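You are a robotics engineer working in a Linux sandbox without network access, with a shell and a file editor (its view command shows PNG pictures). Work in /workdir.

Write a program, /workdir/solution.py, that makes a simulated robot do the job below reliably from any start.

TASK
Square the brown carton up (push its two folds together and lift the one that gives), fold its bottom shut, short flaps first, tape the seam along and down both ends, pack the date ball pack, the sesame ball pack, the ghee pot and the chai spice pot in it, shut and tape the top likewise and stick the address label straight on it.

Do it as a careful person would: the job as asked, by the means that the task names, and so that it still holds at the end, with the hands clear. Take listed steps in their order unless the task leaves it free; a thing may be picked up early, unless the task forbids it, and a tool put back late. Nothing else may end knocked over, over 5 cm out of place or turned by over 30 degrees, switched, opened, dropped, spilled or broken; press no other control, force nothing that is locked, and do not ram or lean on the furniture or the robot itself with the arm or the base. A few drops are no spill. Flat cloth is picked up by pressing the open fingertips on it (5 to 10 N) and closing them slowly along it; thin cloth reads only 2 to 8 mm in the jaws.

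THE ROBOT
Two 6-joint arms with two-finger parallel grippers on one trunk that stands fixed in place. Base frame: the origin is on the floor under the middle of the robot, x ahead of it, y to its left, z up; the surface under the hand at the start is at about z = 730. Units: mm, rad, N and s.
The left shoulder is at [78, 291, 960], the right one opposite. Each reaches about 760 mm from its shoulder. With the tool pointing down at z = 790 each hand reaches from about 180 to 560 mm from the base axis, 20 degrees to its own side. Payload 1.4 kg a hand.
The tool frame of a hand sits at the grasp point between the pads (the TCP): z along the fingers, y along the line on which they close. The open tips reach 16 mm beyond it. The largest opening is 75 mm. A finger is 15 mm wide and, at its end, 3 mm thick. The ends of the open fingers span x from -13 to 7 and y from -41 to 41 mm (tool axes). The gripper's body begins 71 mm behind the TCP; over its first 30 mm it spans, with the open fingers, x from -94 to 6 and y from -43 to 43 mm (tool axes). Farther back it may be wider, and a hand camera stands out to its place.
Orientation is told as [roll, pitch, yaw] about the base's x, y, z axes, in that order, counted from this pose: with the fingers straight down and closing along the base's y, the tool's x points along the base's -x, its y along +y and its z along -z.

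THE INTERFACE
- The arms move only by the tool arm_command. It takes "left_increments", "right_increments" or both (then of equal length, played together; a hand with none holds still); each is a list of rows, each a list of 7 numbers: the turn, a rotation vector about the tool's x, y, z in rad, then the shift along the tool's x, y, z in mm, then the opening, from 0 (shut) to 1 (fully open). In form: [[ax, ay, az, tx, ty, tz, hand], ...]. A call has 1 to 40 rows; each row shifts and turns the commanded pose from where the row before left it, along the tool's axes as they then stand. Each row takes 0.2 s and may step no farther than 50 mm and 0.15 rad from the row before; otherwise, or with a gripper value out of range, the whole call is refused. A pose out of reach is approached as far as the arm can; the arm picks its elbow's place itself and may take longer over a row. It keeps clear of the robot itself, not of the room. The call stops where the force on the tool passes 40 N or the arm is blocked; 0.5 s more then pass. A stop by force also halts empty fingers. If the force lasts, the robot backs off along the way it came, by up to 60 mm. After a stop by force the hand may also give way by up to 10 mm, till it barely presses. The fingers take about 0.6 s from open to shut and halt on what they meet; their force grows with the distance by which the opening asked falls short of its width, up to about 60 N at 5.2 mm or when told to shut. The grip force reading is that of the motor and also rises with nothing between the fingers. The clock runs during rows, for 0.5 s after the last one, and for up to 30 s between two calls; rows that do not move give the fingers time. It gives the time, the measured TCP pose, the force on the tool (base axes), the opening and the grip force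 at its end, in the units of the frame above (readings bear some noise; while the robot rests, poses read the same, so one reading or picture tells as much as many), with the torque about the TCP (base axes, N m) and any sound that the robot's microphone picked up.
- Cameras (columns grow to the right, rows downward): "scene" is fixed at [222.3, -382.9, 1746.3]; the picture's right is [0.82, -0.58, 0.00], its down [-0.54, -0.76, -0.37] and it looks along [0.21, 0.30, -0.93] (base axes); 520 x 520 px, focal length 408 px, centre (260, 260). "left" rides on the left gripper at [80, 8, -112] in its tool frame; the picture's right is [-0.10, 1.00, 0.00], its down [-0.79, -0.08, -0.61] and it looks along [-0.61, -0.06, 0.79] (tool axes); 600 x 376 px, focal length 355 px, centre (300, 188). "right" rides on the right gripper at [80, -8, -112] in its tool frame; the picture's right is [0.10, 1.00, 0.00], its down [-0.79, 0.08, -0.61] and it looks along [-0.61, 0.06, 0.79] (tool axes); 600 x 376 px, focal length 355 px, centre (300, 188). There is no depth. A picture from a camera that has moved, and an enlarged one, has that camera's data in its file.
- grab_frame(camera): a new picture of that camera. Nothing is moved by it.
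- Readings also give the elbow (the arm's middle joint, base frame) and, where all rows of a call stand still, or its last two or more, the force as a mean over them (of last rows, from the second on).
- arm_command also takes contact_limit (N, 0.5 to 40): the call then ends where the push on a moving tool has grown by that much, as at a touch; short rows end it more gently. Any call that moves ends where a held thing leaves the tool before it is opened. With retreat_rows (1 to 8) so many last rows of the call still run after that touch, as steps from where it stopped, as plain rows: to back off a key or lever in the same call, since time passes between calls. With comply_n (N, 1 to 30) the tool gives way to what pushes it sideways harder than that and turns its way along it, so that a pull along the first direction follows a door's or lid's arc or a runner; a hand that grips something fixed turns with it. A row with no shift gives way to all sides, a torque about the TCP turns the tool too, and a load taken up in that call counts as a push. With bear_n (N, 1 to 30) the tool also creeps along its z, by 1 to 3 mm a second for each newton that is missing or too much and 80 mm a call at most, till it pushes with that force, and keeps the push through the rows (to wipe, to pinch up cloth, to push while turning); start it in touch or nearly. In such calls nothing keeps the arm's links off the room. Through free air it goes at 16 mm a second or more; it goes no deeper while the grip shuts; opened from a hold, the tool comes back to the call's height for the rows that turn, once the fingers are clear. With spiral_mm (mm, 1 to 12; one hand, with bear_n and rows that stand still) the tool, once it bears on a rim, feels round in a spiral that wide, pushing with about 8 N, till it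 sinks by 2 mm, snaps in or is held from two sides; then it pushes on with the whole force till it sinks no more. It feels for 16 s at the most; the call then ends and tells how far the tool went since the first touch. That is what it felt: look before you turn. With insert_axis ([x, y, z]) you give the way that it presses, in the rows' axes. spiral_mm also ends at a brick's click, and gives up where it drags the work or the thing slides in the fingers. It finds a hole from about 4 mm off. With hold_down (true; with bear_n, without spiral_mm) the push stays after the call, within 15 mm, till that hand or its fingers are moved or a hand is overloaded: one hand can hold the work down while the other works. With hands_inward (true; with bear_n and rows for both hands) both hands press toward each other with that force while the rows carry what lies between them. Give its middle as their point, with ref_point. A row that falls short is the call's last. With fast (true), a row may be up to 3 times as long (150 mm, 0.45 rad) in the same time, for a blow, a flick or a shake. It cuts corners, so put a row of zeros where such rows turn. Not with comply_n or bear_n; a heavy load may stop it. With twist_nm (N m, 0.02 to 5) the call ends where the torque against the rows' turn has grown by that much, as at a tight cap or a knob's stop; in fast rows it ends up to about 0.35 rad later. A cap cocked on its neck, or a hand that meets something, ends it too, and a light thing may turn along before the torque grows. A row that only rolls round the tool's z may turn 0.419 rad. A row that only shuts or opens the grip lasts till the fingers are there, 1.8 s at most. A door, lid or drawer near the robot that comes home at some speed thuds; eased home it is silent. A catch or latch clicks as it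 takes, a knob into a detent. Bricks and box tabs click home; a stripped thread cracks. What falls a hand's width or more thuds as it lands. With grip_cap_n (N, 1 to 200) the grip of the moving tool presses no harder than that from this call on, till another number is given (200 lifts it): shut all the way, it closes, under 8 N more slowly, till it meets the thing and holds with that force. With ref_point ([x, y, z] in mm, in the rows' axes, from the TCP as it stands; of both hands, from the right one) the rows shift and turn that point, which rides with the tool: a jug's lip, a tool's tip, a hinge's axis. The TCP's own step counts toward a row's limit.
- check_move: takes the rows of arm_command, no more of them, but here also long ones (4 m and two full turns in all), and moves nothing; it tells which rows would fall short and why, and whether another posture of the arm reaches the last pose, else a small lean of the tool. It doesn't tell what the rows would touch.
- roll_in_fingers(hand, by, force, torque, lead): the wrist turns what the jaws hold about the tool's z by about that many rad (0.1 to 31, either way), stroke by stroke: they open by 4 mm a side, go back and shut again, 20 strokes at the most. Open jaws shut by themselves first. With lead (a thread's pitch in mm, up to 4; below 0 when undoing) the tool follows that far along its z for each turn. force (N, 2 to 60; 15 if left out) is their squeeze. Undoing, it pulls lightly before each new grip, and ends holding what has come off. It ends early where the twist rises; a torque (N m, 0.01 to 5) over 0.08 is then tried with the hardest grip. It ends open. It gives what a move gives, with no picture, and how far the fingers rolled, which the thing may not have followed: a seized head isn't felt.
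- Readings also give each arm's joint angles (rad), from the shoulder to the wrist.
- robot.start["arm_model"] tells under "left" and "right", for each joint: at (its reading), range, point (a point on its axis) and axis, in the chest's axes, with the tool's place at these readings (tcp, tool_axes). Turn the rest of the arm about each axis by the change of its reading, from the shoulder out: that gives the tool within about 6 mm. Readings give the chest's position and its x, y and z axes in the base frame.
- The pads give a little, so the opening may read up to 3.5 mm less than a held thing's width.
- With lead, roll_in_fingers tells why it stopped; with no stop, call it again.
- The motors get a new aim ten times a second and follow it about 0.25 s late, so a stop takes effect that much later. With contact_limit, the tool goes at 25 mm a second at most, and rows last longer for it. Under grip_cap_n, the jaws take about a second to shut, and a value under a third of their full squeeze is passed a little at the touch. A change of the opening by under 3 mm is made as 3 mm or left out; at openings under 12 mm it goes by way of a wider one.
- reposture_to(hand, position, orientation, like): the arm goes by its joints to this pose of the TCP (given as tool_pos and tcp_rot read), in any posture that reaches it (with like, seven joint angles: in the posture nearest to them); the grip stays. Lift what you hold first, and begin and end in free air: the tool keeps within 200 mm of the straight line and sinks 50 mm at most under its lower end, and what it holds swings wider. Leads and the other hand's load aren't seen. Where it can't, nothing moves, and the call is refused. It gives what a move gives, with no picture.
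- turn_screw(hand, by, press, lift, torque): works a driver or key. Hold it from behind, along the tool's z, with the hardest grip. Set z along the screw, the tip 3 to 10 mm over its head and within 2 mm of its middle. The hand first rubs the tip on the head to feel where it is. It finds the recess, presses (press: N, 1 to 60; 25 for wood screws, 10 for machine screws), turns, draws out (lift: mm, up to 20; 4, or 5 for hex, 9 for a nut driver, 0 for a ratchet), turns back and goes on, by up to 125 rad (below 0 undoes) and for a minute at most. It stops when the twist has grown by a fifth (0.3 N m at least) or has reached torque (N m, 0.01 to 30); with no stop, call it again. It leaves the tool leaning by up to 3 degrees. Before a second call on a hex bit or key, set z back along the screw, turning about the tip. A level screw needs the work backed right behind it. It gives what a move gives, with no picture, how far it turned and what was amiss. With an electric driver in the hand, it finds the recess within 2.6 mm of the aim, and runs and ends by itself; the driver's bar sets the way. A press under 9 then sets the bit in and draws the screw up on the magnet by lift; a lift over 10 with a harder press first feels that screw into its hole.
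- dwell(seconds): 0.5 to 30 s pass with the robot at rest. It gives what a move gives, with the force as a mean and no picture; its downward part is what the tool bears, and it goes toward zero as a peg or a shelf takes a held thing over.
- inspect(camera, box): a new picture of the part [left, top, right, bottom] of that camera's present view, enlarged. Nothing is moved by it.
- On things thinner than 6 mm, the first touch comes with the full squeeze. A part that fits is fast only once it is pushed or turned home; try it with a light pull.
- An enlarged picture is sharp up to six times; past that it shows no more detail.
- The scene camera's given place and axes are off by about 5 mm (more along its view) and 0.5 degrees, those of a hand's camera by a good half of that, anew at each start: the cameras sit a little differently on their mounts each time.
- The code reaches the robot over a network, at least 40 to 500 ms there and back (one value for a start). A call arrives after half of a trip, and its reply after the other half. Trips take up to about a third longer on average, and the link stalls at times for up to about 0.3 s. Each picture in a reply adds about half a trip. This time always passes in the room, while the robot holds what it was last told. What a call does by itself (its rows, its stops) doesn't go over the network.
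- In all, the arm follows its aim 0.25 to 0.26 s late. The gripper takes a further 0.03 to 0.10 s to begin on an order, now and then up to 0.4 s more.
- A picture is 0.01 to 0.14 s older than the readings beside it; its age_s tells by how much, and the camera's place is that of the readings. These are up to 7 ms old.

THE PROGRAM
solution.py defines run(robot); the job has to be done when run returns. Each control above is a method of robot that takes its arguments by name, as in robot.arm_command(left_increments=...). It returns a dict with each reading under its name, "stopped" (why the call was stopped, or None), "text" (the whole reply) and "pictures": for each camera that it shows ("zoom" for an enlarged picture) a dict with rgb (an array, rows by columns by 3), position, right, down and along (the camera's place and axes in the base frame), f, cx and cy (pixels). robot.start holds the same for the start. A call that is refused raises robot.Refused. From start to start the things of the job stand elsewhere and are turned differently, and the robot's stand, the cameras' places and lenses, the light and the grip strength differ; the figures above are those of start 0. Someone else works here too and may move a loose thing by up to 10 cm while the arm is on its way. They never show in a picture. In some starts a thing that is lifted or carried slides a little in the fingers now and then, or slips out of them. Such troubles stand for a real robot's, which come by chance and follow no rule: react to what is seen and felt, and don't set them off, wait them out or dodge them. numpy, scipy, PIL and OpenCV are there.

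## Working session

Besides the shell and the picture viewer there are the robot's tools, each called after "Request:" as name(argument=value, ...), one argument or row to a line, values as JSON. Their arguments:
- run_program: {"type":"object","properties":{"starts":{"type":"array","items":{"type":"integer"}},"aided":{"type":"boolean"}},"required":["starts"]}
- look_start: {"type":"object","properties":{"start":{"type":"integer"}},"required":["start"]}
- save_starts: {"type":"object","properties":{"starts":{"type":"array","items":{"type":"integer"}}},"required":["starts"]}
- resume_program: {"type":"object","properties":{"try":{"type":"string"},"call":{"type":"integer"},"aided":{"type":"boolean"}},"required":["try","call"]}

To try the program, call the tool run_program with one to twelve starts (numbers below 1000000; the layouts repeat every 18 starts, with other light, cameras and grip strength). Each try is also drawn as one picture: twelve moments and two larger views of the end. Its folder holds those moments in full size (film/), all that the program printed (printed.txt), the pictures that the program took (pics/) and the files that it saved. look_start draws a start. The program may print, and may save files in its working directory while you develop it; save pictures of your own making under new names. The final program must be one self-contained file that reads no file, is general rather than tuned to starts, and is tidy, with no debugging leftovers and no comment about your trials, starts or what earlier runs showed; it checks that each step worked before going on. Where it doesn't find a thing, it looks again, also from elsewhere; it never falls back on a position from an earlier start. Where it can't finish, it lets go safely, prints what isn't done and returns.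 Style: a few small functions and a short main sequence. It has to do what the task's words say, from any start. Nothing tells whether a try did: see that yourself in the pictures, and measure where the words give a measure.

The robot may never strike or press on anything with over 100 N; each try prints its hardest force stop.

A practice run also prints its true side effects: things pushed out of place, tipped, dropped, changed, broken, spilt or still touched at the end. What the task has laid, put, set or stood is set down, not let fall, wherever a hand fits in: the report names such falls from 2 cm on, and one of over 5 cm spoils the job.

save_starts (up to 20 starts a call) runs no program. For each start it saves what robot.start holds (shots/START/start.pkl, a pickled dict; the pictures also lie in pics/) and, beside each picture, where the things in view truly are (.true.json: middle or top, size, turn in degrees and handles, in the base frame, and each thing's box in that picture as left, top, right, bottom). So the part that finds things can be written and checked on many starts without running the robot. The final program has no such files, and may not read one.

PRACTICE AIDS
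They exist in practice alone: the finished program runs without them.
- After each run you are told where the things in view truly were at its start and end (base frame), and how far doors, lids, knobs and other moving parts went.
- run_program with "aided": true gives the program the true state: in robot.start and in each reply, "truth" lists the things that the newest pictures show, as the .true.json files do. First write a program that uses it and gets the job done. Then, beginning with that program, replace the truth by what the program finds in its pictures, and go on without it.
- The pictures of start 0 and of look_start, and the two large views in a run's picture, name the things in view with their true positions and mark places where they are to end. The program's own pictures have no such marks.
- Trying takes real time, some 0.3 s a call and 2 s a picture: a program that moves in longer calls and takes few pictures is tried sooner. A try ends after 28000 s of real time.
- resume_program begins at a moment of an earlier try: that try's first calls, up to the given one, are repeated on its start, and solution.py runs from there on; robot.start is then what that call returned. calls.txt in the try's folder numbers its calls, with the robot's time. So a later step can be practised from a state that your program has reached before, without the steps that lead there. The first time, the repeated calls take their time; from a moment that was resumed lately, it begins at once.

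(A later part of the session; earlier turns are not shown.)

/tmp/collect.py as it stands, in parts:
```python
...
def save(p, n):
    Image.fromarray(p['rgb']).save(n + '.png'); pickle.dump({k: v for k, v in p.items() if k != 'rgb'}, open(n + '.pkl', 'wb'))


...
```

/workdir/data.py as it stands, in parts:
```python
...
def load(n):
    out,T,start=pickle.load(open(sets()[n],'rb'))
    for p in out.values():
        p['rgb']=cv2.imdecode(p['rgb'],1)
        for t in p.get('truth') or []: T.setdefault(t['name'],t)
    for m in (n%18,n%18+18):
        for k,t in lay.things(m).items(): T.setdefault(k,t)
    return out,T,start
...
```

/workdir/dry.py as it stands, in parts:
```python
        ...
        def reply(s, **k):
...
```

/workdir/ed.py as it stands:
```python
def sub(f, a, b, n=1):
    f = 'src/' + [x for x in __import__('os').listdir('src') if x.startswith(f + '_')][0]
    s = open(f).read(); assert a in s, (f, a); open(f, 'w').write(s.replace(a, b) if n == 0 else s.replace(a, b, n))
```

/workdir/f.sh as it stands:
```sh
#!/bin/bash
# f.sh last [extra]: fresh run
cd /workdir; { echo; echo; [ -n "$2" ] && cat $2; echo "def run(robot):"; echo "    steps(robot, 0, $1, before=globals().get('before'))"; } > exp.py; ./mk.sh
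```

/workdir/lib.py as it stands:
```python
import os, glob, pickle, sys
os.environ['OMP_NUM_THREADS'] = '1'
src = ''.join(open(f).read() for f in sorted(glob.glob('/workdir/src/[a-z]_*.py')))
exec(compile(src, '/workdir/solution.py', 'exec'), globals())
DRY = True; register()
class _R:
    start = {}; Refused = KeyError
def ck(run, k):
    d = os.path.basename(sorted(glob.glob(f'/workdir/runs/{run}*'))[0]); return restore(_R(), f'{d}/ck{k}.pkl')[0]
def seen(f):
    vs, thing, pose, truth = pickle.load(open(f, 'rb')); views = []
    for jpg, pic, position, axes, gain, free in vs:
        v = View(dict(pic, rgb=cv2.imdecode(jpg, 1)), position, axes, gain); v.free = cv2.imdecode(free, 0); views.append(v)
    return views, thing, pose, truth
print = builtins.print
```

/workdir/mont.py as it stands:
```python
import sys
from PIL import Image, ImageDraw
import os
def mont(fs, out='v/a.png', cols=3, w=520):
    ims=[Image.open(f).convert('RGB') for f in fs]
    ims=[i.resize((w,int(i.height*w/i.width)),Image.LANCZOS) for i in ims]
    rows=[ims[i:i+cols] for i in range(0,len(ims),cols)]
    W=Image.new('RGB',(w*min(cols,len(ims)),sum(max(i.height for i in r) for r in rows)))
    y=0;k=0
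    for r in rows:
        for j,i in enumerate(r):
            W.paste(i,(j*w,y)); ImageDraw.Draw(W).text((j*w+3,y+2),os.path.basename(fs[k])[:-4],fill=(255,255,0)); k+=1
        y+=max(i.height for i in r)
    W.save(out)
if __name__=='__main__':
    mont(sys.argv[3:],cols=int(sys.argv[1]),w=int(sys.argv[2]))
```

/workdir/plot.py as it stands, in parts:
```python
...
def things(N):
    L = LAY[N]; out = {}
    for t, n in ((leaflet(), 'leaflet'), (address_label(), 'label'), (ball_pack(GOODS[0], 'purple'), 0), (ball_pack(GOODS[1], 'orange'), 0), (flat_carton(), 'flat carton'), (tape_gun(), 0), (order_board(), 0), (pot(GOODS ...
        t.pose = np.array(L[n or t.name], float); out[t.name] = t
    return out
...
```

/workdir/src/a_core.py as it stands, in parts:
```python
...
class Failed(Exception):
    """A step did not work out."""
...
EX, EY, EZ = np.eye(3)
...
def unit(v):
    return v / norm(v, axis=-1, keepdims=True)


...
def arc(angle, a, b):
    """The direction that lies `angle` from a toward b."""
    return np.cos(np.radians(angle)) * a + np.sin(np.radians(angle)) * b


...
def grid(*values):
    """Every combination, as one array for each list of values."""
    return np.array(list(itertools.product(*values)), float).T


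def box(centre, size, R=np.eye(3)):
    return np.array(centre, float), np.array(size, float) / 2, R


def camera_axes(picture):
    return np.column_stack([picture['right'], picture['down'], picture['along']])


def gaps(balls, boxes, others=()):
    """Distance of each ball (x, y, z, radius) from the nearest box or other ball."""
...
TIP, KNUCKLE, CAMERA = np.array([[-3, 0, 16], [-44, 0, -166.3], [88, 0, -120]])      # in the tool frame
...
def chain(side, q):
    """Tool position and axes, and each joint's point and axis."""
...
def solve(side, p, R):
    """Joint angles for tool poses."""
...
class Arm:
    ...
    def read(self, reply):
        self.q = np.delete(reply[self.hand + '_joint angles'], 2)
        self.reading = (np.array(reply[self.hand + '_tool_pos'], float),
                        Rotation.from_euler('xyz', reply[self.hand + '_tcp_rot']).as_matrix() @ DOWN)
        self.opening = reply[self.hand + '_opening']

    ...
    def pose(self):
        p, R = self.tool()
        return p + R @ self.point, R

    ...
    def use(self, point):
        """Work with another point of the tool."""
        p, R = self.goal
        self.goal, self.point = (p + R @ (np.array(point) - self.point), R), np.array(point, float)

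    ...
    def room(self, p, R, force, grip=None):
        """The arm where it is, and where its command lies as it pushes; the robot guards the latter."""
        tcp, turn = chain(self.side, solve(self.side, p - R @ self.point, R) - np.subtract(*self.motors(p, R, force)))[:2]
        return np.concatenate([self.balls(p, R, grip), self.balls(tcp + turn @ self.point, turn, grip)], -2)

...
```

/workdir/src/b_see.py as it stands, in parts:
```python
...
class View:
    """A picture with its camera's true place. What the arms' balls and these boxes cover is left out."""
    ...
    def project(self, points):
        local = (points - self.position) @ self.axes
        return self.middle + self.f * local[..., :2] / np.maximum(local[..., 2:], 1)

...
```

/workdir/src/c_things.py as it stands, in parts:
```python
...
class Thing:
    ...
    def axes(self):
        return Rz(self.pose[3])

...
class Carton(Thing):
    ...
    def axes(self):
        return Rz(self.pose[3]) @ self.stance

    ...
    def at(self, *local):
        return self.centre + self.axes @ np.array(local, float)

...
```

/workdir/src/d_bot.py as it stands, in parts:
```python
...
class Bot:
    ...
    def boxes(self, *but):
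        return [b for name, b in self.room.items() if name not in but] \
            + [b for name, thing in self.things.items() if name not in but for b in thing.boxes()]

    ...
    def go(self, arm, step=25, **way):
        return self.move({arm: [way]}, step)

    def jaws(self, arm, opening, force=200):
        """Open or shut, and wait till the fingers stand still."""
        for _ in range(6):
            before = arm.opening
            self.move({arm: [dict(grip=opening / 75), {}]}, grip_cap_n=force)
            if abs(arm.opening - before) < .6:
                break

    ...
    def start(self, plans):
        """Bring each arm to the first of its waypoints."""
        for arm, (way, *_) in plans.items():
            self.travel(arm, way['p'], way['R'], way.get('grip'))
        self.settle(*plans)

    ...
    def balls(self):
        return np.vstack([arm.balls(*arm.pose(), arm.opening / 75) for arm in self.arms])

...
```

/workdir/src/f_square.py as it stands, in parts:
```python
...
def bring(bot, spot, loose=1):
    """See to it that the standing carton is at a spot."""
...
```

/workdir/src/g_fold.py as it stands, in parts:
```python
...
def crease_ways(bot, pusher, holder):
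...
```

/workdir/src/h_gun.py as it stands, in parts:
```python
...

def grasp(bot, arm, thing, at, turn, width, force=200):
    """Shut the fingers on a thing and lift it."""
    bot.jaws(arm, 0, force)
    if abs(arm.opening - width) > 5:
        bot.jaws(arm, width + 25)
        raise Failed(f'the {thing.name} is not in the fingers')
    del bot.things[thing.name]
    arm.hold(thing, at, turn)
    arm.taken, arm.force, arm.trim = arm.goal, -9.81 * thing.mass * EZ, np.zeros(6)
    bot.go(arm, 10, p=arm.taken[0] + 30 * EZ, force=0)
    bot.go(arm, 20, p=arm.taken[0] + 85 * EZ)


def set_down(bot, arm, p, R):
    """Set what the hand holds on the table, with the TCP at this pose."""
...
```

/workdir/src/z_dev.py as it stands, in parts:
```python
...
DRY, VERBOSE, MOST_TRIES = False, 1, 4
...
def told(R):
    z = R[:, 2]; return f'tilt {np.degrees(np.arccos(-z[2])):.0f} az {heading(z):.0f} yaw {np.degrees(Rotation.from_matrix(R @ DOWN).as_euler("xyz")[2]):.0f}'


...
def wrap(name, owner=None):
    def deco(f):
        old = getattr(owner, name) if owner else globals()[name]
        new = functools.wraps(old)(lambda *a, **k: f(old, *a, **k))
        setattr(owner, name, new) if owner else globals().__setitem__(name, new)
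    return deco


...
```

View /workdir/start0/pics/000_scene.png

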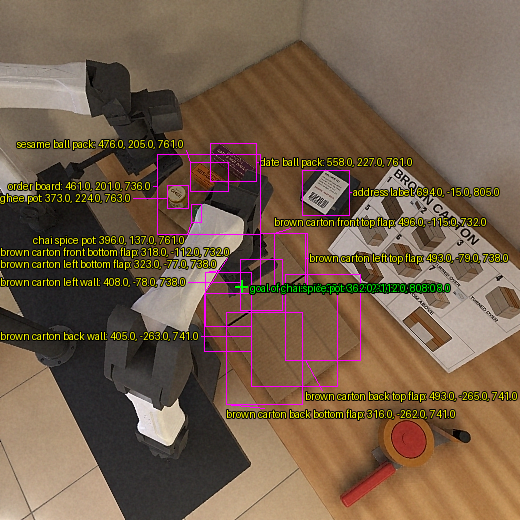

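```bash
cd /workdir; for f in runs/099_start181 runs/099_start197 runs/100_start213 runs/101_start217 runs/101_start232 runs/102_start240; do echo == $f; grep -n "robot's body\|^#" $f/log.txt | grep -A1 "robot's" | sed 's/hand out of reach, approached as far as the arm can//' | cut -c1-150; done; grep -h '!!' runs/099*/log.txt runs/10*/log.txt | sed 's/[0-9.]\+//g' | cut -c1-140 | sort | uniq -c | sort -rn | head; for s in 203 234 251; do grep -B4 -A4 "FAILED #1[246]" runs/102_start$s/log.txt | grep -v '^       ' | cut -c1-170; done
```

```text
== runs/099_start181
122:  !! 854 left : row 37 (row 37: the arm would meet the robot's body; short by 9.0 mm and 0.052 rad)
146:#17 fold the top shut @851 t2028 cpu 43 m 0.07 s -2r[ 357 -212  840] g 20 
== runs/099_start197
176:  !! 1110 left : row 33 (row 33: the arm would meet the robot's body; short by 3.0 mm and 0.017 rad)
246:#17 fold the top shut @1107 t2630 cpu 106 m -0.18r[ 571 -331  779] s -6l[231  21 784] g 5r[ 470 -247  862] <<<
== runs/100_start213
5:  !! 33 left : row 18 (row 18: the arm would meet the robot's body; short by 6.0 mm and 0.087 rad)
6:  !! 34 left : row 1 (row 1: the arm would meet the robot's body; short by 6.0 mm and 0.105 rad)
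7:  !! 35 left : row 1 (row 1: the arm would meet the robot's body; short by 6.0 mm and 0.105 rad)
29:#0 find the things @0 t261 cpu 45 m 0.07 s 999 g 25 
== runs/101_start217
94:  !! 694 left : row 36 (row 36: the arm would meet the robot's body; short by 4.0 mm and 0.017 rad)
101:#15 pack the ghee pot @691 t1470 cpu 18 m 0.17 s 1 g 18 
--
115:  !! 784 left : row 37 (row 37: the arm would meet the robot's body; short by 13.0 mm and 0.07 rad)
139:#17 fold the top shut @781 t1813 cpu 47 m 0.09 s -3r[ 352 -194  840] g 18 
== runs/101_start232
130:  !! 957 left : row 36 (row 36: the arm would meet the robot's body; short by 4.0 mm and 0.017 rad)
140:#15 pack the ghee pot @954 t2062 cpu 18 m 0.13 s -4l[225 -15 785] g 12 
--
163:  !! 1043 left : row 35 (row 35: the arm would meet the robot's body; short by 13.0 mm and 0.087 rad)
187:#17 fold the top shut @1040 t2436 cpu 44 m 0.08 s -2r[ 409 -205  840] g 19 
== runs/102_start240
124:  !! 777 left : row 35 (row 35: the arm would meet the robot's body; short by 12.0 mm and 0.087 rad)
148:#17 fold the top shut @774 t1762 cpu 32 m 0.14 s -1r[ 352 -182  885] g 21 
     34   !!  left hand out of reach, approached as far as the arm can: row  (row : the arm would meet the robot's body; short by  mm and  rad)
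     19   !!  stopped in row  (left hand): the arm was blocked (hand on something outside); the commanded pose is now the measured one
     13   !!  the right forearm leant on something, up to  N
      1   !!  stopped in row  (right hand): the held thing left the tool; the commanded pose is now the measured one
      1   !!  stopped in row  (right hand): the force on the tool passed its limit at  N (the readings are from after the stop); the commanded pose 
      1   !!  stopped in row  (left hand): the force on the tool passed its limit at  N (the readings are from after the stop); the commanded pose i
      1   !!  right hand out of reach, approached as far as the arm can: row  (row : the arm would meet the other arm; short by  mm and  rad)
      1   !!  right hand out of reach, approached as far as the arm can: row  (row : the arm can't take that pose from this posture; short by  mm an
      1   !!  left hand out of reach, approached as far as the arm can: row  (row : the arm would meet the other arm; short by  mm and  rad)
      1   !!  left hand out of reach, approached as far as the arm can: row  (row : joint  at its end ( is at the shoulder); short by  mm and  rad)
  see 527 carton sure 2.4 [453 -96 782 140] moved [0 0 0 0]
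  T 527  c[447 -99 782] d[3 6 0] r[0 0 2] w87.5 up[0 ? ? 1] dn[? ? ? ?]
  see 532 date b sure 1.9 [ 676  163  761 -116] moved [0 0 0 0] true-seen [-10  -5   0] 1
  see 537 date b sure 2.0 [ 678  162  761 -117] moved [ 2  0  0 -1] true-seen [-11  -4   0] 2
  FAILED #12 @546 the date ball pack is not in the fingers ['pack:1776', 'grasp:1537']
    546  l [698.1 197.7 774.6] e [ 1.7 -1.3  3.1] [-0.3 -0.4  0.1] F [ 0.2  0.1 -2.1] o 66.4
    546  r [ -32.1 -526.1  967.6] e [-0.3  1.1 -2.4] [-0.1 -0.3 -0.4] F [-0.2  0.2  1.9] o 0.0
  T 547 f546 c[ 446 -100  782] d[3 7 0] r[0 0 1] w87.5 up[0 -0 ? 1] dn[90 90 ? 90]
Trouble while trying to pack the date ball pack: the date ball pack is not in the fingers
  see 552 carton sure 2.4 [453 -96 782 140] moved [0 0 0 0]
  T 552  c[447 -99 782] d[3 6 0] r[0 0 2] w87.5 up[0 ? ? 1] dn[? ? ? ?]
  see 557 date b sure 1.7 [ 676  160  761 -120] moved [-2 -2  0 -3] true-seen [-10  -5   0] -0
  FAILED #12 @567 the date ball pack is not in the fingers ['pack:1776', 'grasp:1537']
    567  l [695.5 195.4 775.1] e [-0.5  0.   3.6] [ 0.2 -0.   0. ] F [ 0.3 -0.  -1.4] o 66.4
    567  r [ -33.  -524.3  969.5] e [-1.2  2.9 -0.5] [ 0.2 -0.3 -0.4] F [-0.1 -0.1  0.4] o 0.0
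  T 568 f567 c[ 446 -100  782] d[3 7 0] r[0 0 1] w87.5 up[0 -0 ? 1] dn[90 90 ? 90]
Trouble while trying to pack the date ball pack: the date ball pack is not in the fingers
  T 613 s13 c[ 453 -101  782] d[-7  5  0] r[0 0 1] w87.4 up[1 -0 -0 0] dn[? 90 90 90]
  !! 627 stopped in row 1 (left hand): the arm was blocked (hand on something outside); the commanded pose is now the measured one
  FAILED #14 @627 a hand is held up ['pull_packs:1796', 'follow:797']
    627  l [ 525.  -161.5  777.4] e [0. 0. 0.] [0. 0. 0.] F [-0.   0.1  0.2] o 54.4
    627  r [ -28.6 -526.3  969.9] e [ 3.2  0.9 -0.1] [0.2 0.1 0. ] F [ 0.1 -0.   0.1] o 0.0
  T 628 f627 c[448 -99 782] d[-2  6  0] r[0 0 3] w87.4 up[? -2 -0 0] dn[90 90 90 90]
  see 728 chai s sure 2.6 [512  66 761   0] moved [0 0 0 0] true-seen [-8 -4  0] 39
  FAILED #16 @739 the chai spice pot is not in the fingers ['pack:1776', 'grasp:1537']
    739  l [511.4  66.3 773.2] e [-0.4  0.3 -2.5] [ 0.3 -0.1  0.2] F [ 0.2 -0.1 -0.7] o 74.8
    739  r [ -30.  -527.2  971.3] e [1.8 0.  1.3] [ 0.1 -0.2 -0.5] F [-0.4  0.  -0.9] o 0.0
  T 740 f739 c[309 -96 783] d[1 8 1] r[0 0 0] w87.5 up[0 ? ? 1] dn[90 90 ? 90]
```

```bash
cd /workdir; grep -n "leant\|passed its limit" runs/099*/log.txt runs/10*/log.txt | cut -c1-140; grep -A12 "FAILED #16" runs/102_start251/log.txt | grep "see.*chai"; python3 mont.py 3 600 runs/102_start203/f546.png runs/102_start234/f627.png runs/102_start251/f739.png; grep -B4 -A14 "FAILED #14" runs/102_start234/log.txt | cut -c1-120 | grep -A2 "  T "; cat runs/102_start234/blk.txt | grep "^62"
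```

```text
runs/099_start188/log.txt:80:  !! 549 stopped in row 5 (right hand): the force on the tool passed its limit at 40 N (the readings are from a
runs/100_start211/log.txt:199:  !! 1070 stopped in row 1 (left hand): the force on the tool passed its limit at 40 N (the readings are from 
runs/101_start219/log.txt:74:  !! 341 the right forearm leant on something, up to 6 N
runs/101_start219/log.txt:75:  !! 342 the right forearm leant on something, up to 9 N
runs/101_start219/log.txt:76:  !! 343 the right forearm leant on something, up to 11 N
runs/101_start219/log.txt:77:  !! 344 the right forearm leant on something, up to 12 N
runs/101_start219/log.txt:78:  !! 345 the right forearm leant on something, up to 13 N
runs/101_start219/log.txt:79:  !! 346 the right forearm leant on something, up to 17 N
runs/101_start219/log.txt:80:  !! 347 the right forearm leant on something, up to 18 N
runs/101_start219/log.txt:81:  !! 348 the right forearm leant on something, up to 18 N
runs/102_start251/log.txt:43:  !! 242 the right forearm leant on something, up to 4 N
runs/102_start251/log.txt:44:  !! 243 the right forearm leant on something, up to 8 N
runs/102_start251/log.txt:45:  !! 244 the right forearm leant on something, up to 6 N
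runs/102_start251/log.txt:46:  !! 245 the right forearm leant on something, up to 8 N
runs/102_start251/log.txt:47:  !! 246 the right forearm leant on something, up to 6 N
  T 613 s13 c[ 453 -101  782] d[-7  5  0] r[0 0 1] w87.4 up[1 -0 -0 0] dn[? 90 90 90]
       date  [-21  33 -26] y1 t0
       sesam [-23 -34 -26] y5 t0
--
  T 628 f627 c[448 -99 782] d[-2  6  0] r[0 0 3] w87.4 up[? -2 -0 0] dn[90 90 90 90]
       date  [-19  33 -26] y1 t0
       sesam [-15 -34 -26] y5 t0
--
  T 665 s14 c[447 -93 782] d[2 2 0] r[0 0 1] w87.4 up[1 -2 -0 0] dn[? 90 90 90]
       date  [ 25  27 -26] y1 t0
       sesam [ 21 -39 -26] y4 t0
--
  T 667  c[448 -91 782] d[-6  2  0] r[0 0 1] w87.4 up[1 ? ? 0] dn[90 ? ? ?]
       date  [ 24  29 -26] y1 t0
       sesam [ 20 -36 -26] y4 t0
625 l 1 0 -0.003 0.041 0.044 0.159 -0.004 0.018 -40.0 39.0 -59.0
626 l 1 0 -0.0 0.037 0.043 0.16 -0.002 0.016 -40.0 38.0 -57.0
627 l 1 1 -0.0 0.038 0.04 0.186 -0.003 0.013 -43.0 42.0 -61.0
627 r 0 1 -0.011 0.005 -0.006 -0.001 -0.004 -0.011 -3.0 -0.0 0.0
```

View /workdir/v/a.png

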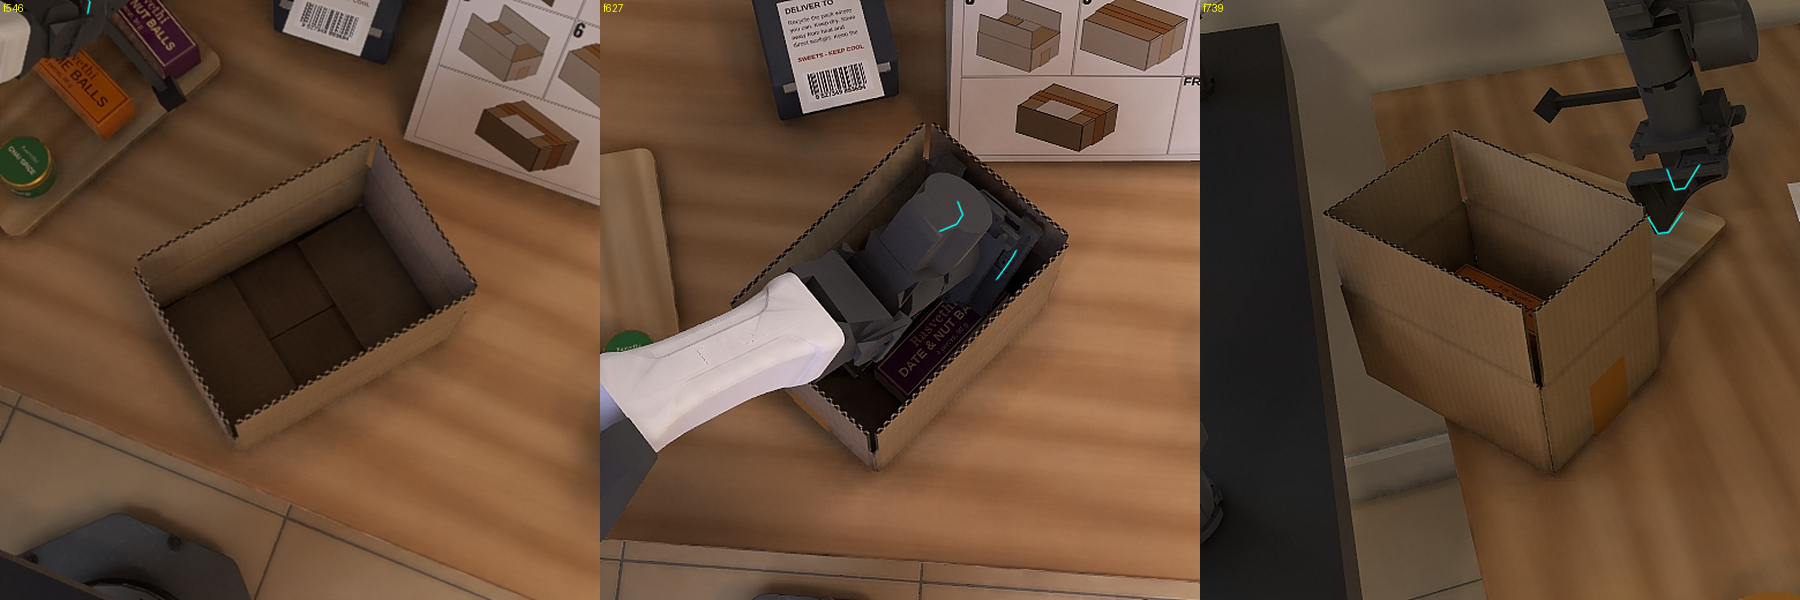

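```bash
cd /workdir; sed -n '68,86p' runs/101_start219/log.txt | grep -v leant | cut -c1-160; sed -n '38,52p' runs/102_start251/log.txt | grep -v leant | cut -c1-160; grep "chai" runs/102_start251/log.txt | grep see; cat > t.py <<'E'
from lib import *
for run in ('101_start219', '102_start251', '102_start250'):
    bot = ck(run, 7); c = bot.carton; print(run, c.pose)
    plans = crease_ways(bot, bot.right, bot.left)
    for w in plans[bot.right][1::2]:
        b = bot.right.balls(w['p'], w['R'], 0)[-10:]
        print(w['p'], told(w['R']), 'q', np.round(solve(-1, w['p'] - w['R'] @ TIP, w['R']), 2).tolist(), 'wrist', b[-4, :3], 'knuckle', b[-2, :3], {n: round(float(gaps(b, bx).min())) for n, bx in [(n, [v]) for n, v in bot.room.items()] + [(n, t.boxes()) for n, t in bot.things.items()] if gaps(b, bx).min() < 60})
E
python3 t.py; ls runs/101_start219/film runs/101_start219/fit3[0-9][0-9].jpg
```

```text
#5 lay the carton ready @208 t764 cpu 126 m 0.07 s 7 g -10l[388 -93 801] <<<
  see 286 carton sure 1.7 [ 354 -274  809  102] moved [0 0 0 0]
  T 286  c[ 362 -274  808] d[-1 -8 -1] r[2 0 0] w84.2 up[0 -0 0 0] dn[0 0 0 0]
#6 crease the left short flap @279 t844 cpu 11 m 0.17 s -7l[ 274 -229  787] g 17 <<<
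  see 323 carton sure 2.3 [ 358 -270  809  102] moved [4 4 0 0]
  T 323  c[ 366 -273  808] d[-5 -8 -1] r[1 0 0] w86.1 up[41 -0 0 0] dn[0 ? ? 0]
#7 crease the right short flap @316 t918 cpu 13 m 0.11 s -1r[ 303 -344  792] g 24 
  see 361 carton sure 2.1 [ 366 -264  809  104] moved [9 5 0 1]
  T 361  c[ 375 -268  808] d[-5 -7  0] r[1 1 0] w86.1 up[41 33 ? 0] dn[0 0 ? ?]
  see 380 carton sure 2.4 [ 432 -208  856  130] moved [2 2 0 4] best 0 87 of [307, 100, 100, 102]
#8 stand the carton bottom up @354 t991 cpu 22 m 0.13 s -1r[ 379 -412  811] g 32 
  T 191  c[ 423 -233  809] d[-1  8  0] r[1 0 0] w87.8 up[0 -0 0 0] dn[? -0 ? -1]
  see 225 carton sure 2.3 [ 432 -230  809  103] moved [1 0 0 1]
#6 crease the left short flap @182 t545 cpu 12 m 0.17 s 0 g 20 
  see 233 carton sure 1.8 [ 434 -232  809  102] moved [ 2 -1  0 -1]
  T 233  c[ 424 -235  808] d[-1 10 -1] r[1 0 1] w86.8 up[40 -0 ? 0] dn[0 ? ? -1]
  see 263 carton sure 2.2 [ 438 -224  809  106] moved [4 8 0 3]
#7 crease the right short flap @226 t619 cpu 14 m 0.14 s -0l[ 423 -183  888] g 26 
  see 271 carton sure 1.9 [ 440 -226  809  105] moved [ 2 -2  0  0]
  T 271  c[ 431 -229  809] d[-1 10  0] r[0 0 1] w87.6 up[39 31 ? -1] dn[0 -0 ? ?]
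  see 291 carton sure 2.4 [ 441 -206  856  130] moved [ 1 -6  0  0] best 0 87 of [315, 122, 122, 131]
  see 79 chai s sure 3.3 [512  66 761   0] moved [122 -78   0   0] true-seen [-8 -4  0] 39
  see 728 chai s sure 2.6 [512  66 761   0] moved [0 0 0 0] true-seen [-8 -4  0] 39
  see 750 chai s sure -0.0 [431 102 761   0] moved [-80  36   0   0] true-seen [-12 -16   0] 40 NOT FOUND
  see 752 chai s sure 0.0 [454   4 761   0] moved [-58 -62   0   0] true-seen [-35  82   0] 40 NOT FOUND
  see 753 chai s sure -0.1 [ 632 -142  761    0] moved [ 120 -208    0    0] true-seen [-213  228    0] 40 NOT FOUND
  see 756 chai s sure 2.2 [427  90 761   0] moved [-85  24   0   0] true-seen [-8 -4  0] 40
  see 761 chai s sure 2.6 [426  90 761   0] moved [ 0 -1  0  0] true-seen [-7 -4  0] 40
101_start219 [ 354.  -274.   809.   102.3]
[ 278.1 -409.3  788.7] tilt 49 az 93 yaw -169 q [-0.94, 0.77, 1.91, 1.23, 1.15, 1.77] wrist [ 276.7 -595.9  955.3] knuckle [ 246.3 -554.4  902.1] {'tape gun': 57}
[ 276.3 -386.5  789.9] tilt 49 az 93 yaw -169 q [-0.9, 0.72, 2.01, 1.16, 1.12, 1.8] wrist [ 276.1 -571.2  957.2] knuckle [ 244.5 -531.6  903.3] {'tape gun': 56}
[ 284.  -364.9  790.9] tilt 56 az 93 yaw -170 q [-0.86, 0.8, 1.99, 1.21, 1.04, 1.77] wrist [ 288.6 -565.3  933.8] knuckle [ 251.8 -522.6  885.8] {'tape gun': 35}
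[ 299.8 -348.3  791.6] tilt 63 az 103 yaw -166 q [-0.74, 0.94, 1.8, 1.41, 1.04, 1.84] wrist [ 342.5 -558.9  912. ] knuckle [ 296.1 -516.4  873. ] {'tape gun': 20}
102_start251 [ 432.  -230.5  809.   103.2]
[ 358.2 -366.9  788.7] tilt 56 az 58 yaw -166 q [-0.81, 0.73, 2.21, 0.57, 0.64, 1.62] wrist [ 269. -521.  930.] knuckle [ 251.1 -502.1  860.7] {'stand': 56, 'tape gun': 36}
[ 356.  -344.1  789.9] tilt 63 az 62 yaw -172 q [-0.78, 0.82, 2.18, 0.65, 0.55, 1.55] wrist [ 278.1 -516.2  906.3] knuckle [ 252.6 -490.9  841.6] {'table': 53, 'stand': 54, 'tape gun': 23}
[ 363.4 -322.4  790.9] tilt 63 az 62 yaw -172 q [-0.7, 0.77, 2.26, 0.49, 0.51, 1.69] wrist [ 281.2 -487.2  911.2] knuckle [ 259.9 -469.2  842.6] {'table': 57, 'stand': 56, 'tape gun': 35}
[ 378.9 -305.6  791.6] tilt 63 az 62 yaw -172 q [-0.62, 0.75, 2.31, 0.32, 0.49, 1.86] wrist [ 289.5 -462.3  915.3] knuckle [ 275.5 -452.3  843.3] {'carton': 58, 'tape gun': 22}
102_start250 [ 411.  -272.   809.   104.6]
[ 340.5 -410.2  788.7] tilt 56 az 58 yaw -166 q [-0.96, 0.81, 2.05, 0.81, 0.7, 1.42] wrist [ 254.8 -575.5  924.8] knuckle [ 233.5 -545.4  860.7] {'tape gun': 46}
[ 337.8 -387.4  789.9] tilt 56 az 58 yaw -166 q [-0.92, 0.75, 2.16, 0.71, 0.68, 1.47] wrist [ 251.6 -549.8  927.5] knuckle [ 230.8 -522.7  861.9] {'stand': 51, 'tape gun': 52}
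[ 344.6 -365.6  790.9] tilt 56 az 58 yaw -166 q [-0.85, 0.71, 2.24, 0.59, 0.65, 1.57] wrist [ 256.7 -522.4  931.1] knuckle [ 237.6 -500.8  862.9] {'stand': 44, 'tape gun': 48}
[ 359.8 -348.3  791.6] tilt 56 az 58 yaw -166 q [-0.76, 0.68, 2.29, 0.47, 0.62, 1.71] wrist [ 268.1 -498.2  934.5] knuckle [ 252.7 -483.6  863.6] {'stand': 52, 'carton': 53, 'tape gun': 44}
runs/101_start219/fit323.jpg
runs/101_start219/fit361.jpg
runs/101_start219/fit380.jpg
runs/101_start219/fit382.jpg
runs/101_start219/fit390.jpg

runs/101_start219/film:
00_0s.png
01_61s.png
02_133s.png
03_225s.png
04_355s.png
05_583s.png
06_936s.png
07_1158s.png
08_1427s.png
09_1754s.png
10_2158s.png
11_2590s.png
```

```bash
cd /workdir; ls runs/102_start251/pics | tail -4; cat > t.py <<'E'
from lib import *
import json
tiles = []
for s in (1, 4, 7, 9, 12, 15):
    st = pickle.load(open(f'shots/{s}/start.pkl', 'rb'))
    pic = st['pictures']['scene']; v = View(pic, pic['position'], camera_axes(pic))
    im = cv2.resize(np.ascontiguousarray(pic['rgb']), None, fx=4, fy=4, interpolation=cv2.INTER_CUBIC)
    im = np.uint8(255 * (im / 255) ** .6)
    for hand, side in (('left', 1), ('right', -1)):
        q = np.delete(st[hand + '_joint angles'], 2); _, _, P, A = chain(side, q); ax = side * A[4]
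        u = unit(np.cross(ax, EZ)); w = np.cross(ax, u)
        for d, col in ((30, (0, 255, 0)), (60, (255, 255, 0)), (90, (255, 0, 0))):
            ring = P[4] + d * ax + 30 * arc(np.arange(0, 361, 20)[:, None], u, w)
            cv2.polylines(im, [np.int32((v.project(ring) + .5) * 4)], False, col, 1, cv2.LINE_AA)
    for hand, side in (('left', 1), ('right', -1)):
        q = np.delete(st[hand + '_joint angles'], 2); _, _, P, A = chain(side, q)
        x, y = np.int32(v.project(P[4] + 30 * side * A[4]) * 4); x, y = np.clip((x, y), 170, 2080 - 170)
        tiles.append(im[y - 170:y + 170, x - 170:x + 170])
Image.fromarray(np.vstack([np.hstack(tiles[i:i + 4]) for i in (0, 4, 8)])).save('v/a.png')
E
python3 t.py
```

```text
876_zoom.json
876_zoom.png
880_zoom.json
880_zoom.png
```

View /workdir/v/a.png

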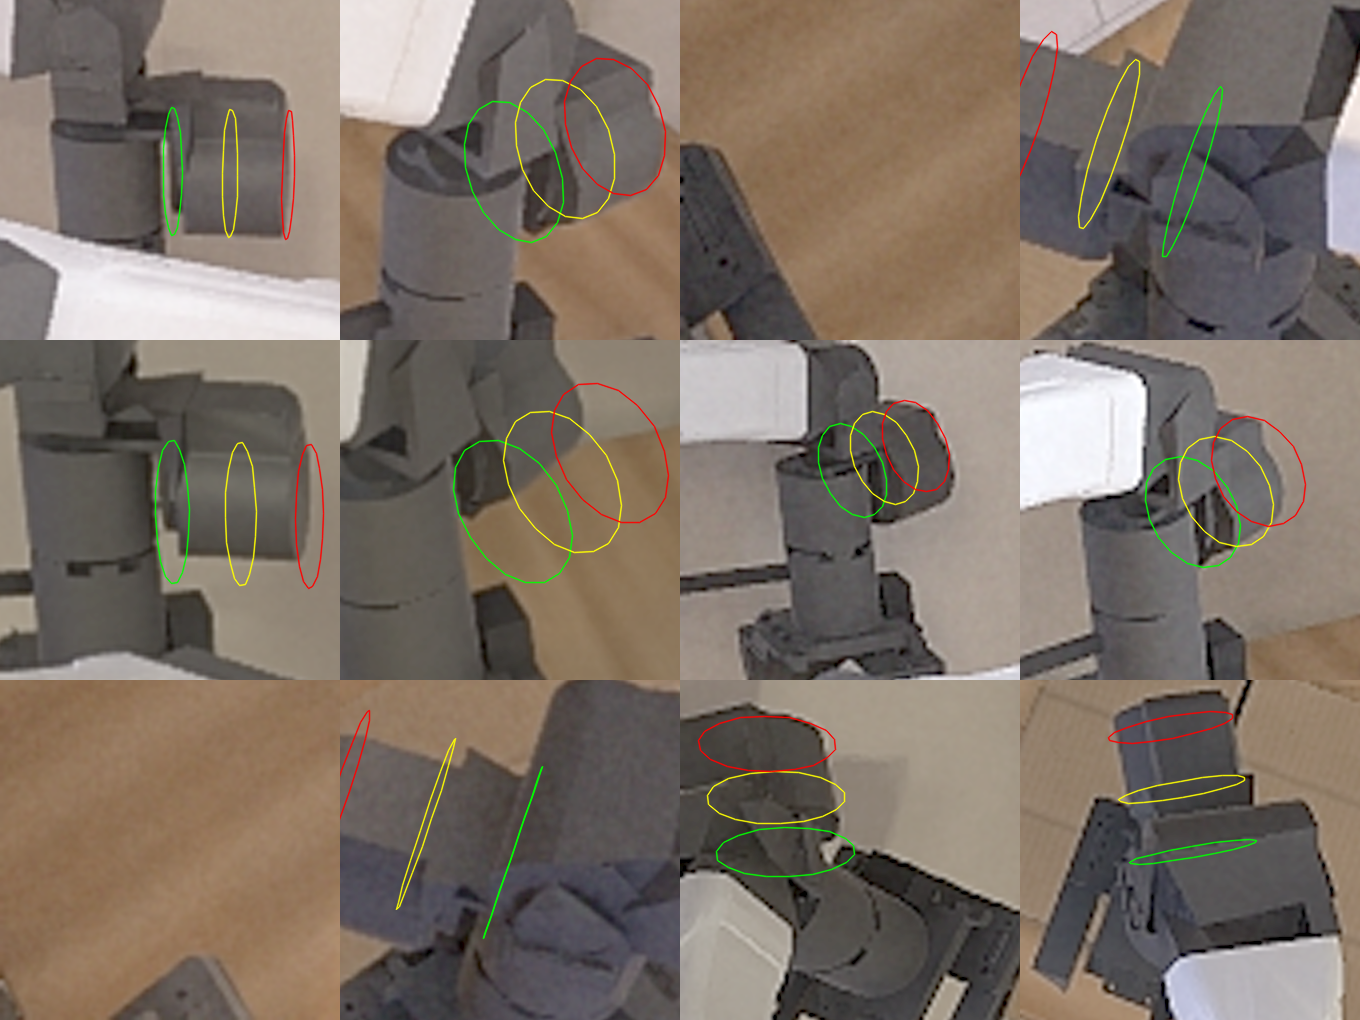

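```bash
cd /workdir; cat > t.py <<'E'
from ed import sub
sub('a', "motor = points[..., 4, :] + 30 * side * axes[..., 4, :]", "motor = .1 * points[..., 3, :] + .9 * points[..., 4, :] + 66 * side * axes[..., 4, :]")
sub('d', "box((0, 0, 790), (320, 920, 200))", "box((0, 0, 790), (352, 920, 200))")
sub('d', '''        short = reply['stopped'] or 'out of reach' in reply['text']
''', '''        short = reply['stopped'] or 'out of reach' in reply['text']
        if "robot's body" in reply['text']:
            self.room['stand'][1][0] = min(self.room['stand'][1][0] + 3, 195)
''')
sub('i', '''    carton, left = bot.carton, bot.left
    left.use(TIP)
    tilt, yaw = grid(range(30, 60, 4), (176, 180, 184))
''', '''    bring(bot, bot.bay)
    carton, left = bot.carton, bot.left
    left.use(TIP)
    tilt, yaw = grid(range(30, 60, 4), (176, 180, 184))
''')
sub('i', "ways = [dict(p=carton.at(x, 0, z), grip=56 / 75, boxes=boxes) for x, z in stops]", "ways = [dict(p=carton.at(x - (0, 4, -3, 7, 2, -6)[bot.tries] * (x < -90), 0, z), grip=56 / 75, boxes=boxes) for x, z in stops]")
E
python3 t.py; cat >> src/z_dev.py <<'E'


@wrap('jaws', Bot)
def _(old, bot, arm, opening, force=200):
    old(bot, arm, opening, force)
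    if opening == 0 and not DRY: print(f'  grip {bot.robot.n} {arm.opening:.1f} {told(arm.goal[1])} e', arm.pose()[0] - arm.goal[0])
E
./f.sh 30; (V=-1 python3 dry.py 0-21 16 3 5 7 9 11 13 15 0 > v/dryA.txt 2>&1 &); (V=-1 python3 dry.py 0-21 17 1 2 4 6 8 10 12 14 > v/dryB.txt 2>&1 &); python3 mont.py 1 1300 runs/102_start203/fit537.jpg runs/102_start203/fit557.jpg; grep -A9 "FAILED #12 @567" runs/102_start203/log.txt | tail -4 | cut -c1-150;  grep "^#12" runs/102_start203/log.txt; cat dry.py | head -50
```

```text
  T 573  c[447 -99 782] d[3 6 0] r[0 0 2] w87.5 up[0 ? ? 1] dn[? ? ? ?]
  see 578 date b sure 1.9 [ 677  158  761 -126] moved [ 2 -2  0 -6] true-seen [-10  -4   0] 1
#12 pack the date ball pack @526 t1203 cpu 15 m 0.00l[695 189 864] s -5l[696 199 772] g 24 <<<
  T 611 s12 c[ 440 -103  782] d[ 6 13  0] r[0 0 4] w87.5 up[0 -1 1 1] dn[? 90 90 90]
#12 pack the date ball pack @526 t1203 cpu 15 m 0.00l[695 189 864] s -5l[696 199 772] g 24 <<<
"""Dry run of the steps against an ideal robot; no physics.  dry.py first-last layouts..."""
import sys, pickle, numpy as np, os, time
os.chdir('/workdir'); import glob; src = ''.join(open(f).read() for f in sorted(glob.glob('src/[a-z]_*.py'))); LAY = pickle.load(open('v/lay.pkl', 'rb'))
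first, last = map(int, sys.argv[1].split('-'))
for N in map(int, sys.argv[2:]):
    os.makedirs(f'/tmp/dry/{N}', exist_ok=True); os.chdir(f'/tmp/dry/{N}')
    G = {'__name__': 'dry'}; exec(compile(src, '/workdir/solution.py', 'exec'), G); G['DRY'] = True; G['VERBOSE'] = int(os.environ.get('V', 0))
    class Fake:
        Refused = KeyError
        def __init__(s): s.start = pickle.load(open(f'/workdir/shots/{N}/start.pkl', 'rb')); s.rows = 0
        def reply(s, **k):
            bot = G['LOG']['n'](); r = dict(s.start); r['text'] = 'clock: 0' + ' rip snap' * (bot.right.mass > 0 and len(bot.heard) < 40); r['stopped'] = None; r['truth'] = None
            s.rows += max([len(v) for n, v in k.items() if 'increments' in n] + [0]) + 4; r['clock'] = round(s.rows * .2)
            for a in bot.arms:
                q = a.motors(*a.goal, a.force)[0]; p, R = G['chain'](a.side, q)[:2]
                r[a.hand + '_joint angles'] = np.insert(q, 2, 0); r[a.hand + '_tool_pos'] = p; r[a.hand + '_tcp_rot'] = G['Rotation'].from_matrix(R @ G['DOWN']).as_euler('xyz')
                w = 0
                for t in bot.things.values():
                    if np.linalg.norm(t.centre - a.goal[0]) < 70 and t.name.endswith(('pack', 'pot', 'gun')): w = 22 if 'gun' in t.name else t.size[1] - 1
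                r[a.hand + '_opening'] = max(75 * a.grip, w, getattr(s, a.hand + 'w') if a.mass else 0); s.__dict__[a.hand + 'w'] = r[a.hand + '_opening']
            r['pictures'] = {k: s.start['pictures']['scene'] for k in ('zoom', 'scene', 'left', 'right')}
            return r
        def __getattr__(s, n): return s.reply
    def survey(bot):
        L, g = LAY[N], G
        for t, n in ((g['leaflet'](), 'leaflet'), (g['address_label'](), 'label'), (g['ball_pack'](g['GOODS'][0], 'purple'), 0), (g['ball_pack'](g['GOODS'][1], 'orange'), 0),
                     (g['flat_carton'](), 'flat carton'), (g['tape_gun'](), 0), (g['order_board'](), 0), (g['pot'](g['GOODS'][2], 'cream', 42, .07), 0), (g['pot'](g['GOODS'][3], 'green', 38, .04), 0)):
            t.pose = np.array(L[n or t.name], float); bot.things[t.name] = t
        bot.gun_home = bot.things['tape gun'].pose; bot.park()
    G['STEPS'] = (('survey', survey), *G['STEPS'][1:]); G['MOST_TRIES'] = 1
    if os.path.exists('/workdir/dry_hooks.py'): exec(open('/workdir/dry_hooks.py').read(), G)
    print('=== layout', N); t = time.time()
    bot = G['steps'](Fake(), 0, last, ck=f'../../tmp/dry/{N}/ck{first}.pkl' if first else None)
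    print('station', getattr(bot, 'station', None), getattr(bot, 'bay', None), 'real', round(time.time() - t), 'MB', __import__('resource').getrusage(0).ru_maxrss // 1024)
```

View /workdir/v/a.png

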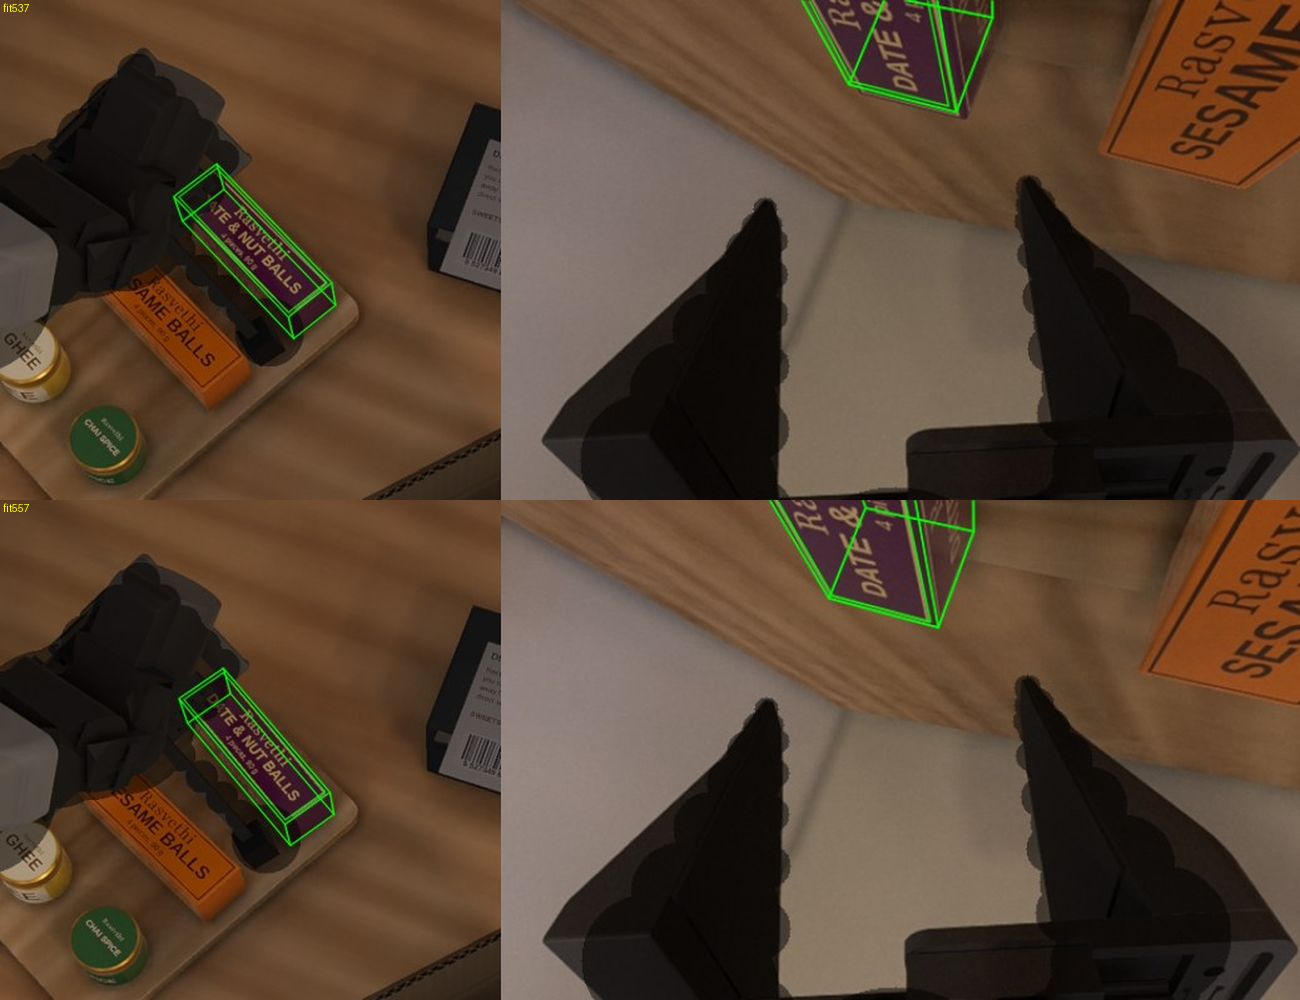

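```bash
cd /workdir; cat > t.py <<'E'
from ed import sub
sub('h' if 'def grasp' in open('src/h_gun.py').read() else 'g', '''    """Shut the fingers on a thing and lift it."""
    bot.jaws(arm, 0, force)
    if abs(arm.opening - width) > 5:
''', '''    """Shut the fingers on a thing and lift it. Taken at a slant, it lines up with them as it comes free."""
    bot.jaws(arm, 0, force)
    if not -5 < arm.opening - width < 12:
''')
sub('h' if 'def grasp' in open('src/h_gun.py').read() else 'g', '''    bot.go(arm, 20, p=arm.taken[0] + 85 * EZ)
''', '''    bot.go(arm, 20, p=arm.taken[0] + 85 * EZ)
    if abs(arm.opening - width) > 5:
        raise Failed(f'the {thing.name} is askew in the fingers')
''')
E
python3 t.py; sleep 560; cat v/dryA.txt v/dryB.txt | grep -v "label turn\|via\|^END 22"
```

```text
(no output)
```

```bash
cd /workdir; sleep 575; ls -t /tmp/dry/*/ck22.pkl | head -8
```

```text
/tmp/dry/10/ck22.pkl
/tmp/dry/13/ck22.pkl
/tmp/dry/8/ck22.pkl
/tmp/dry/11/ck22.pkl
/tmp/dry/6/ck22.pkl
/tmp/dry/9/ck22.pkl
/tmp/dry/4/ck22.pkl
/tmp/dry/7/ck22.pkl
```

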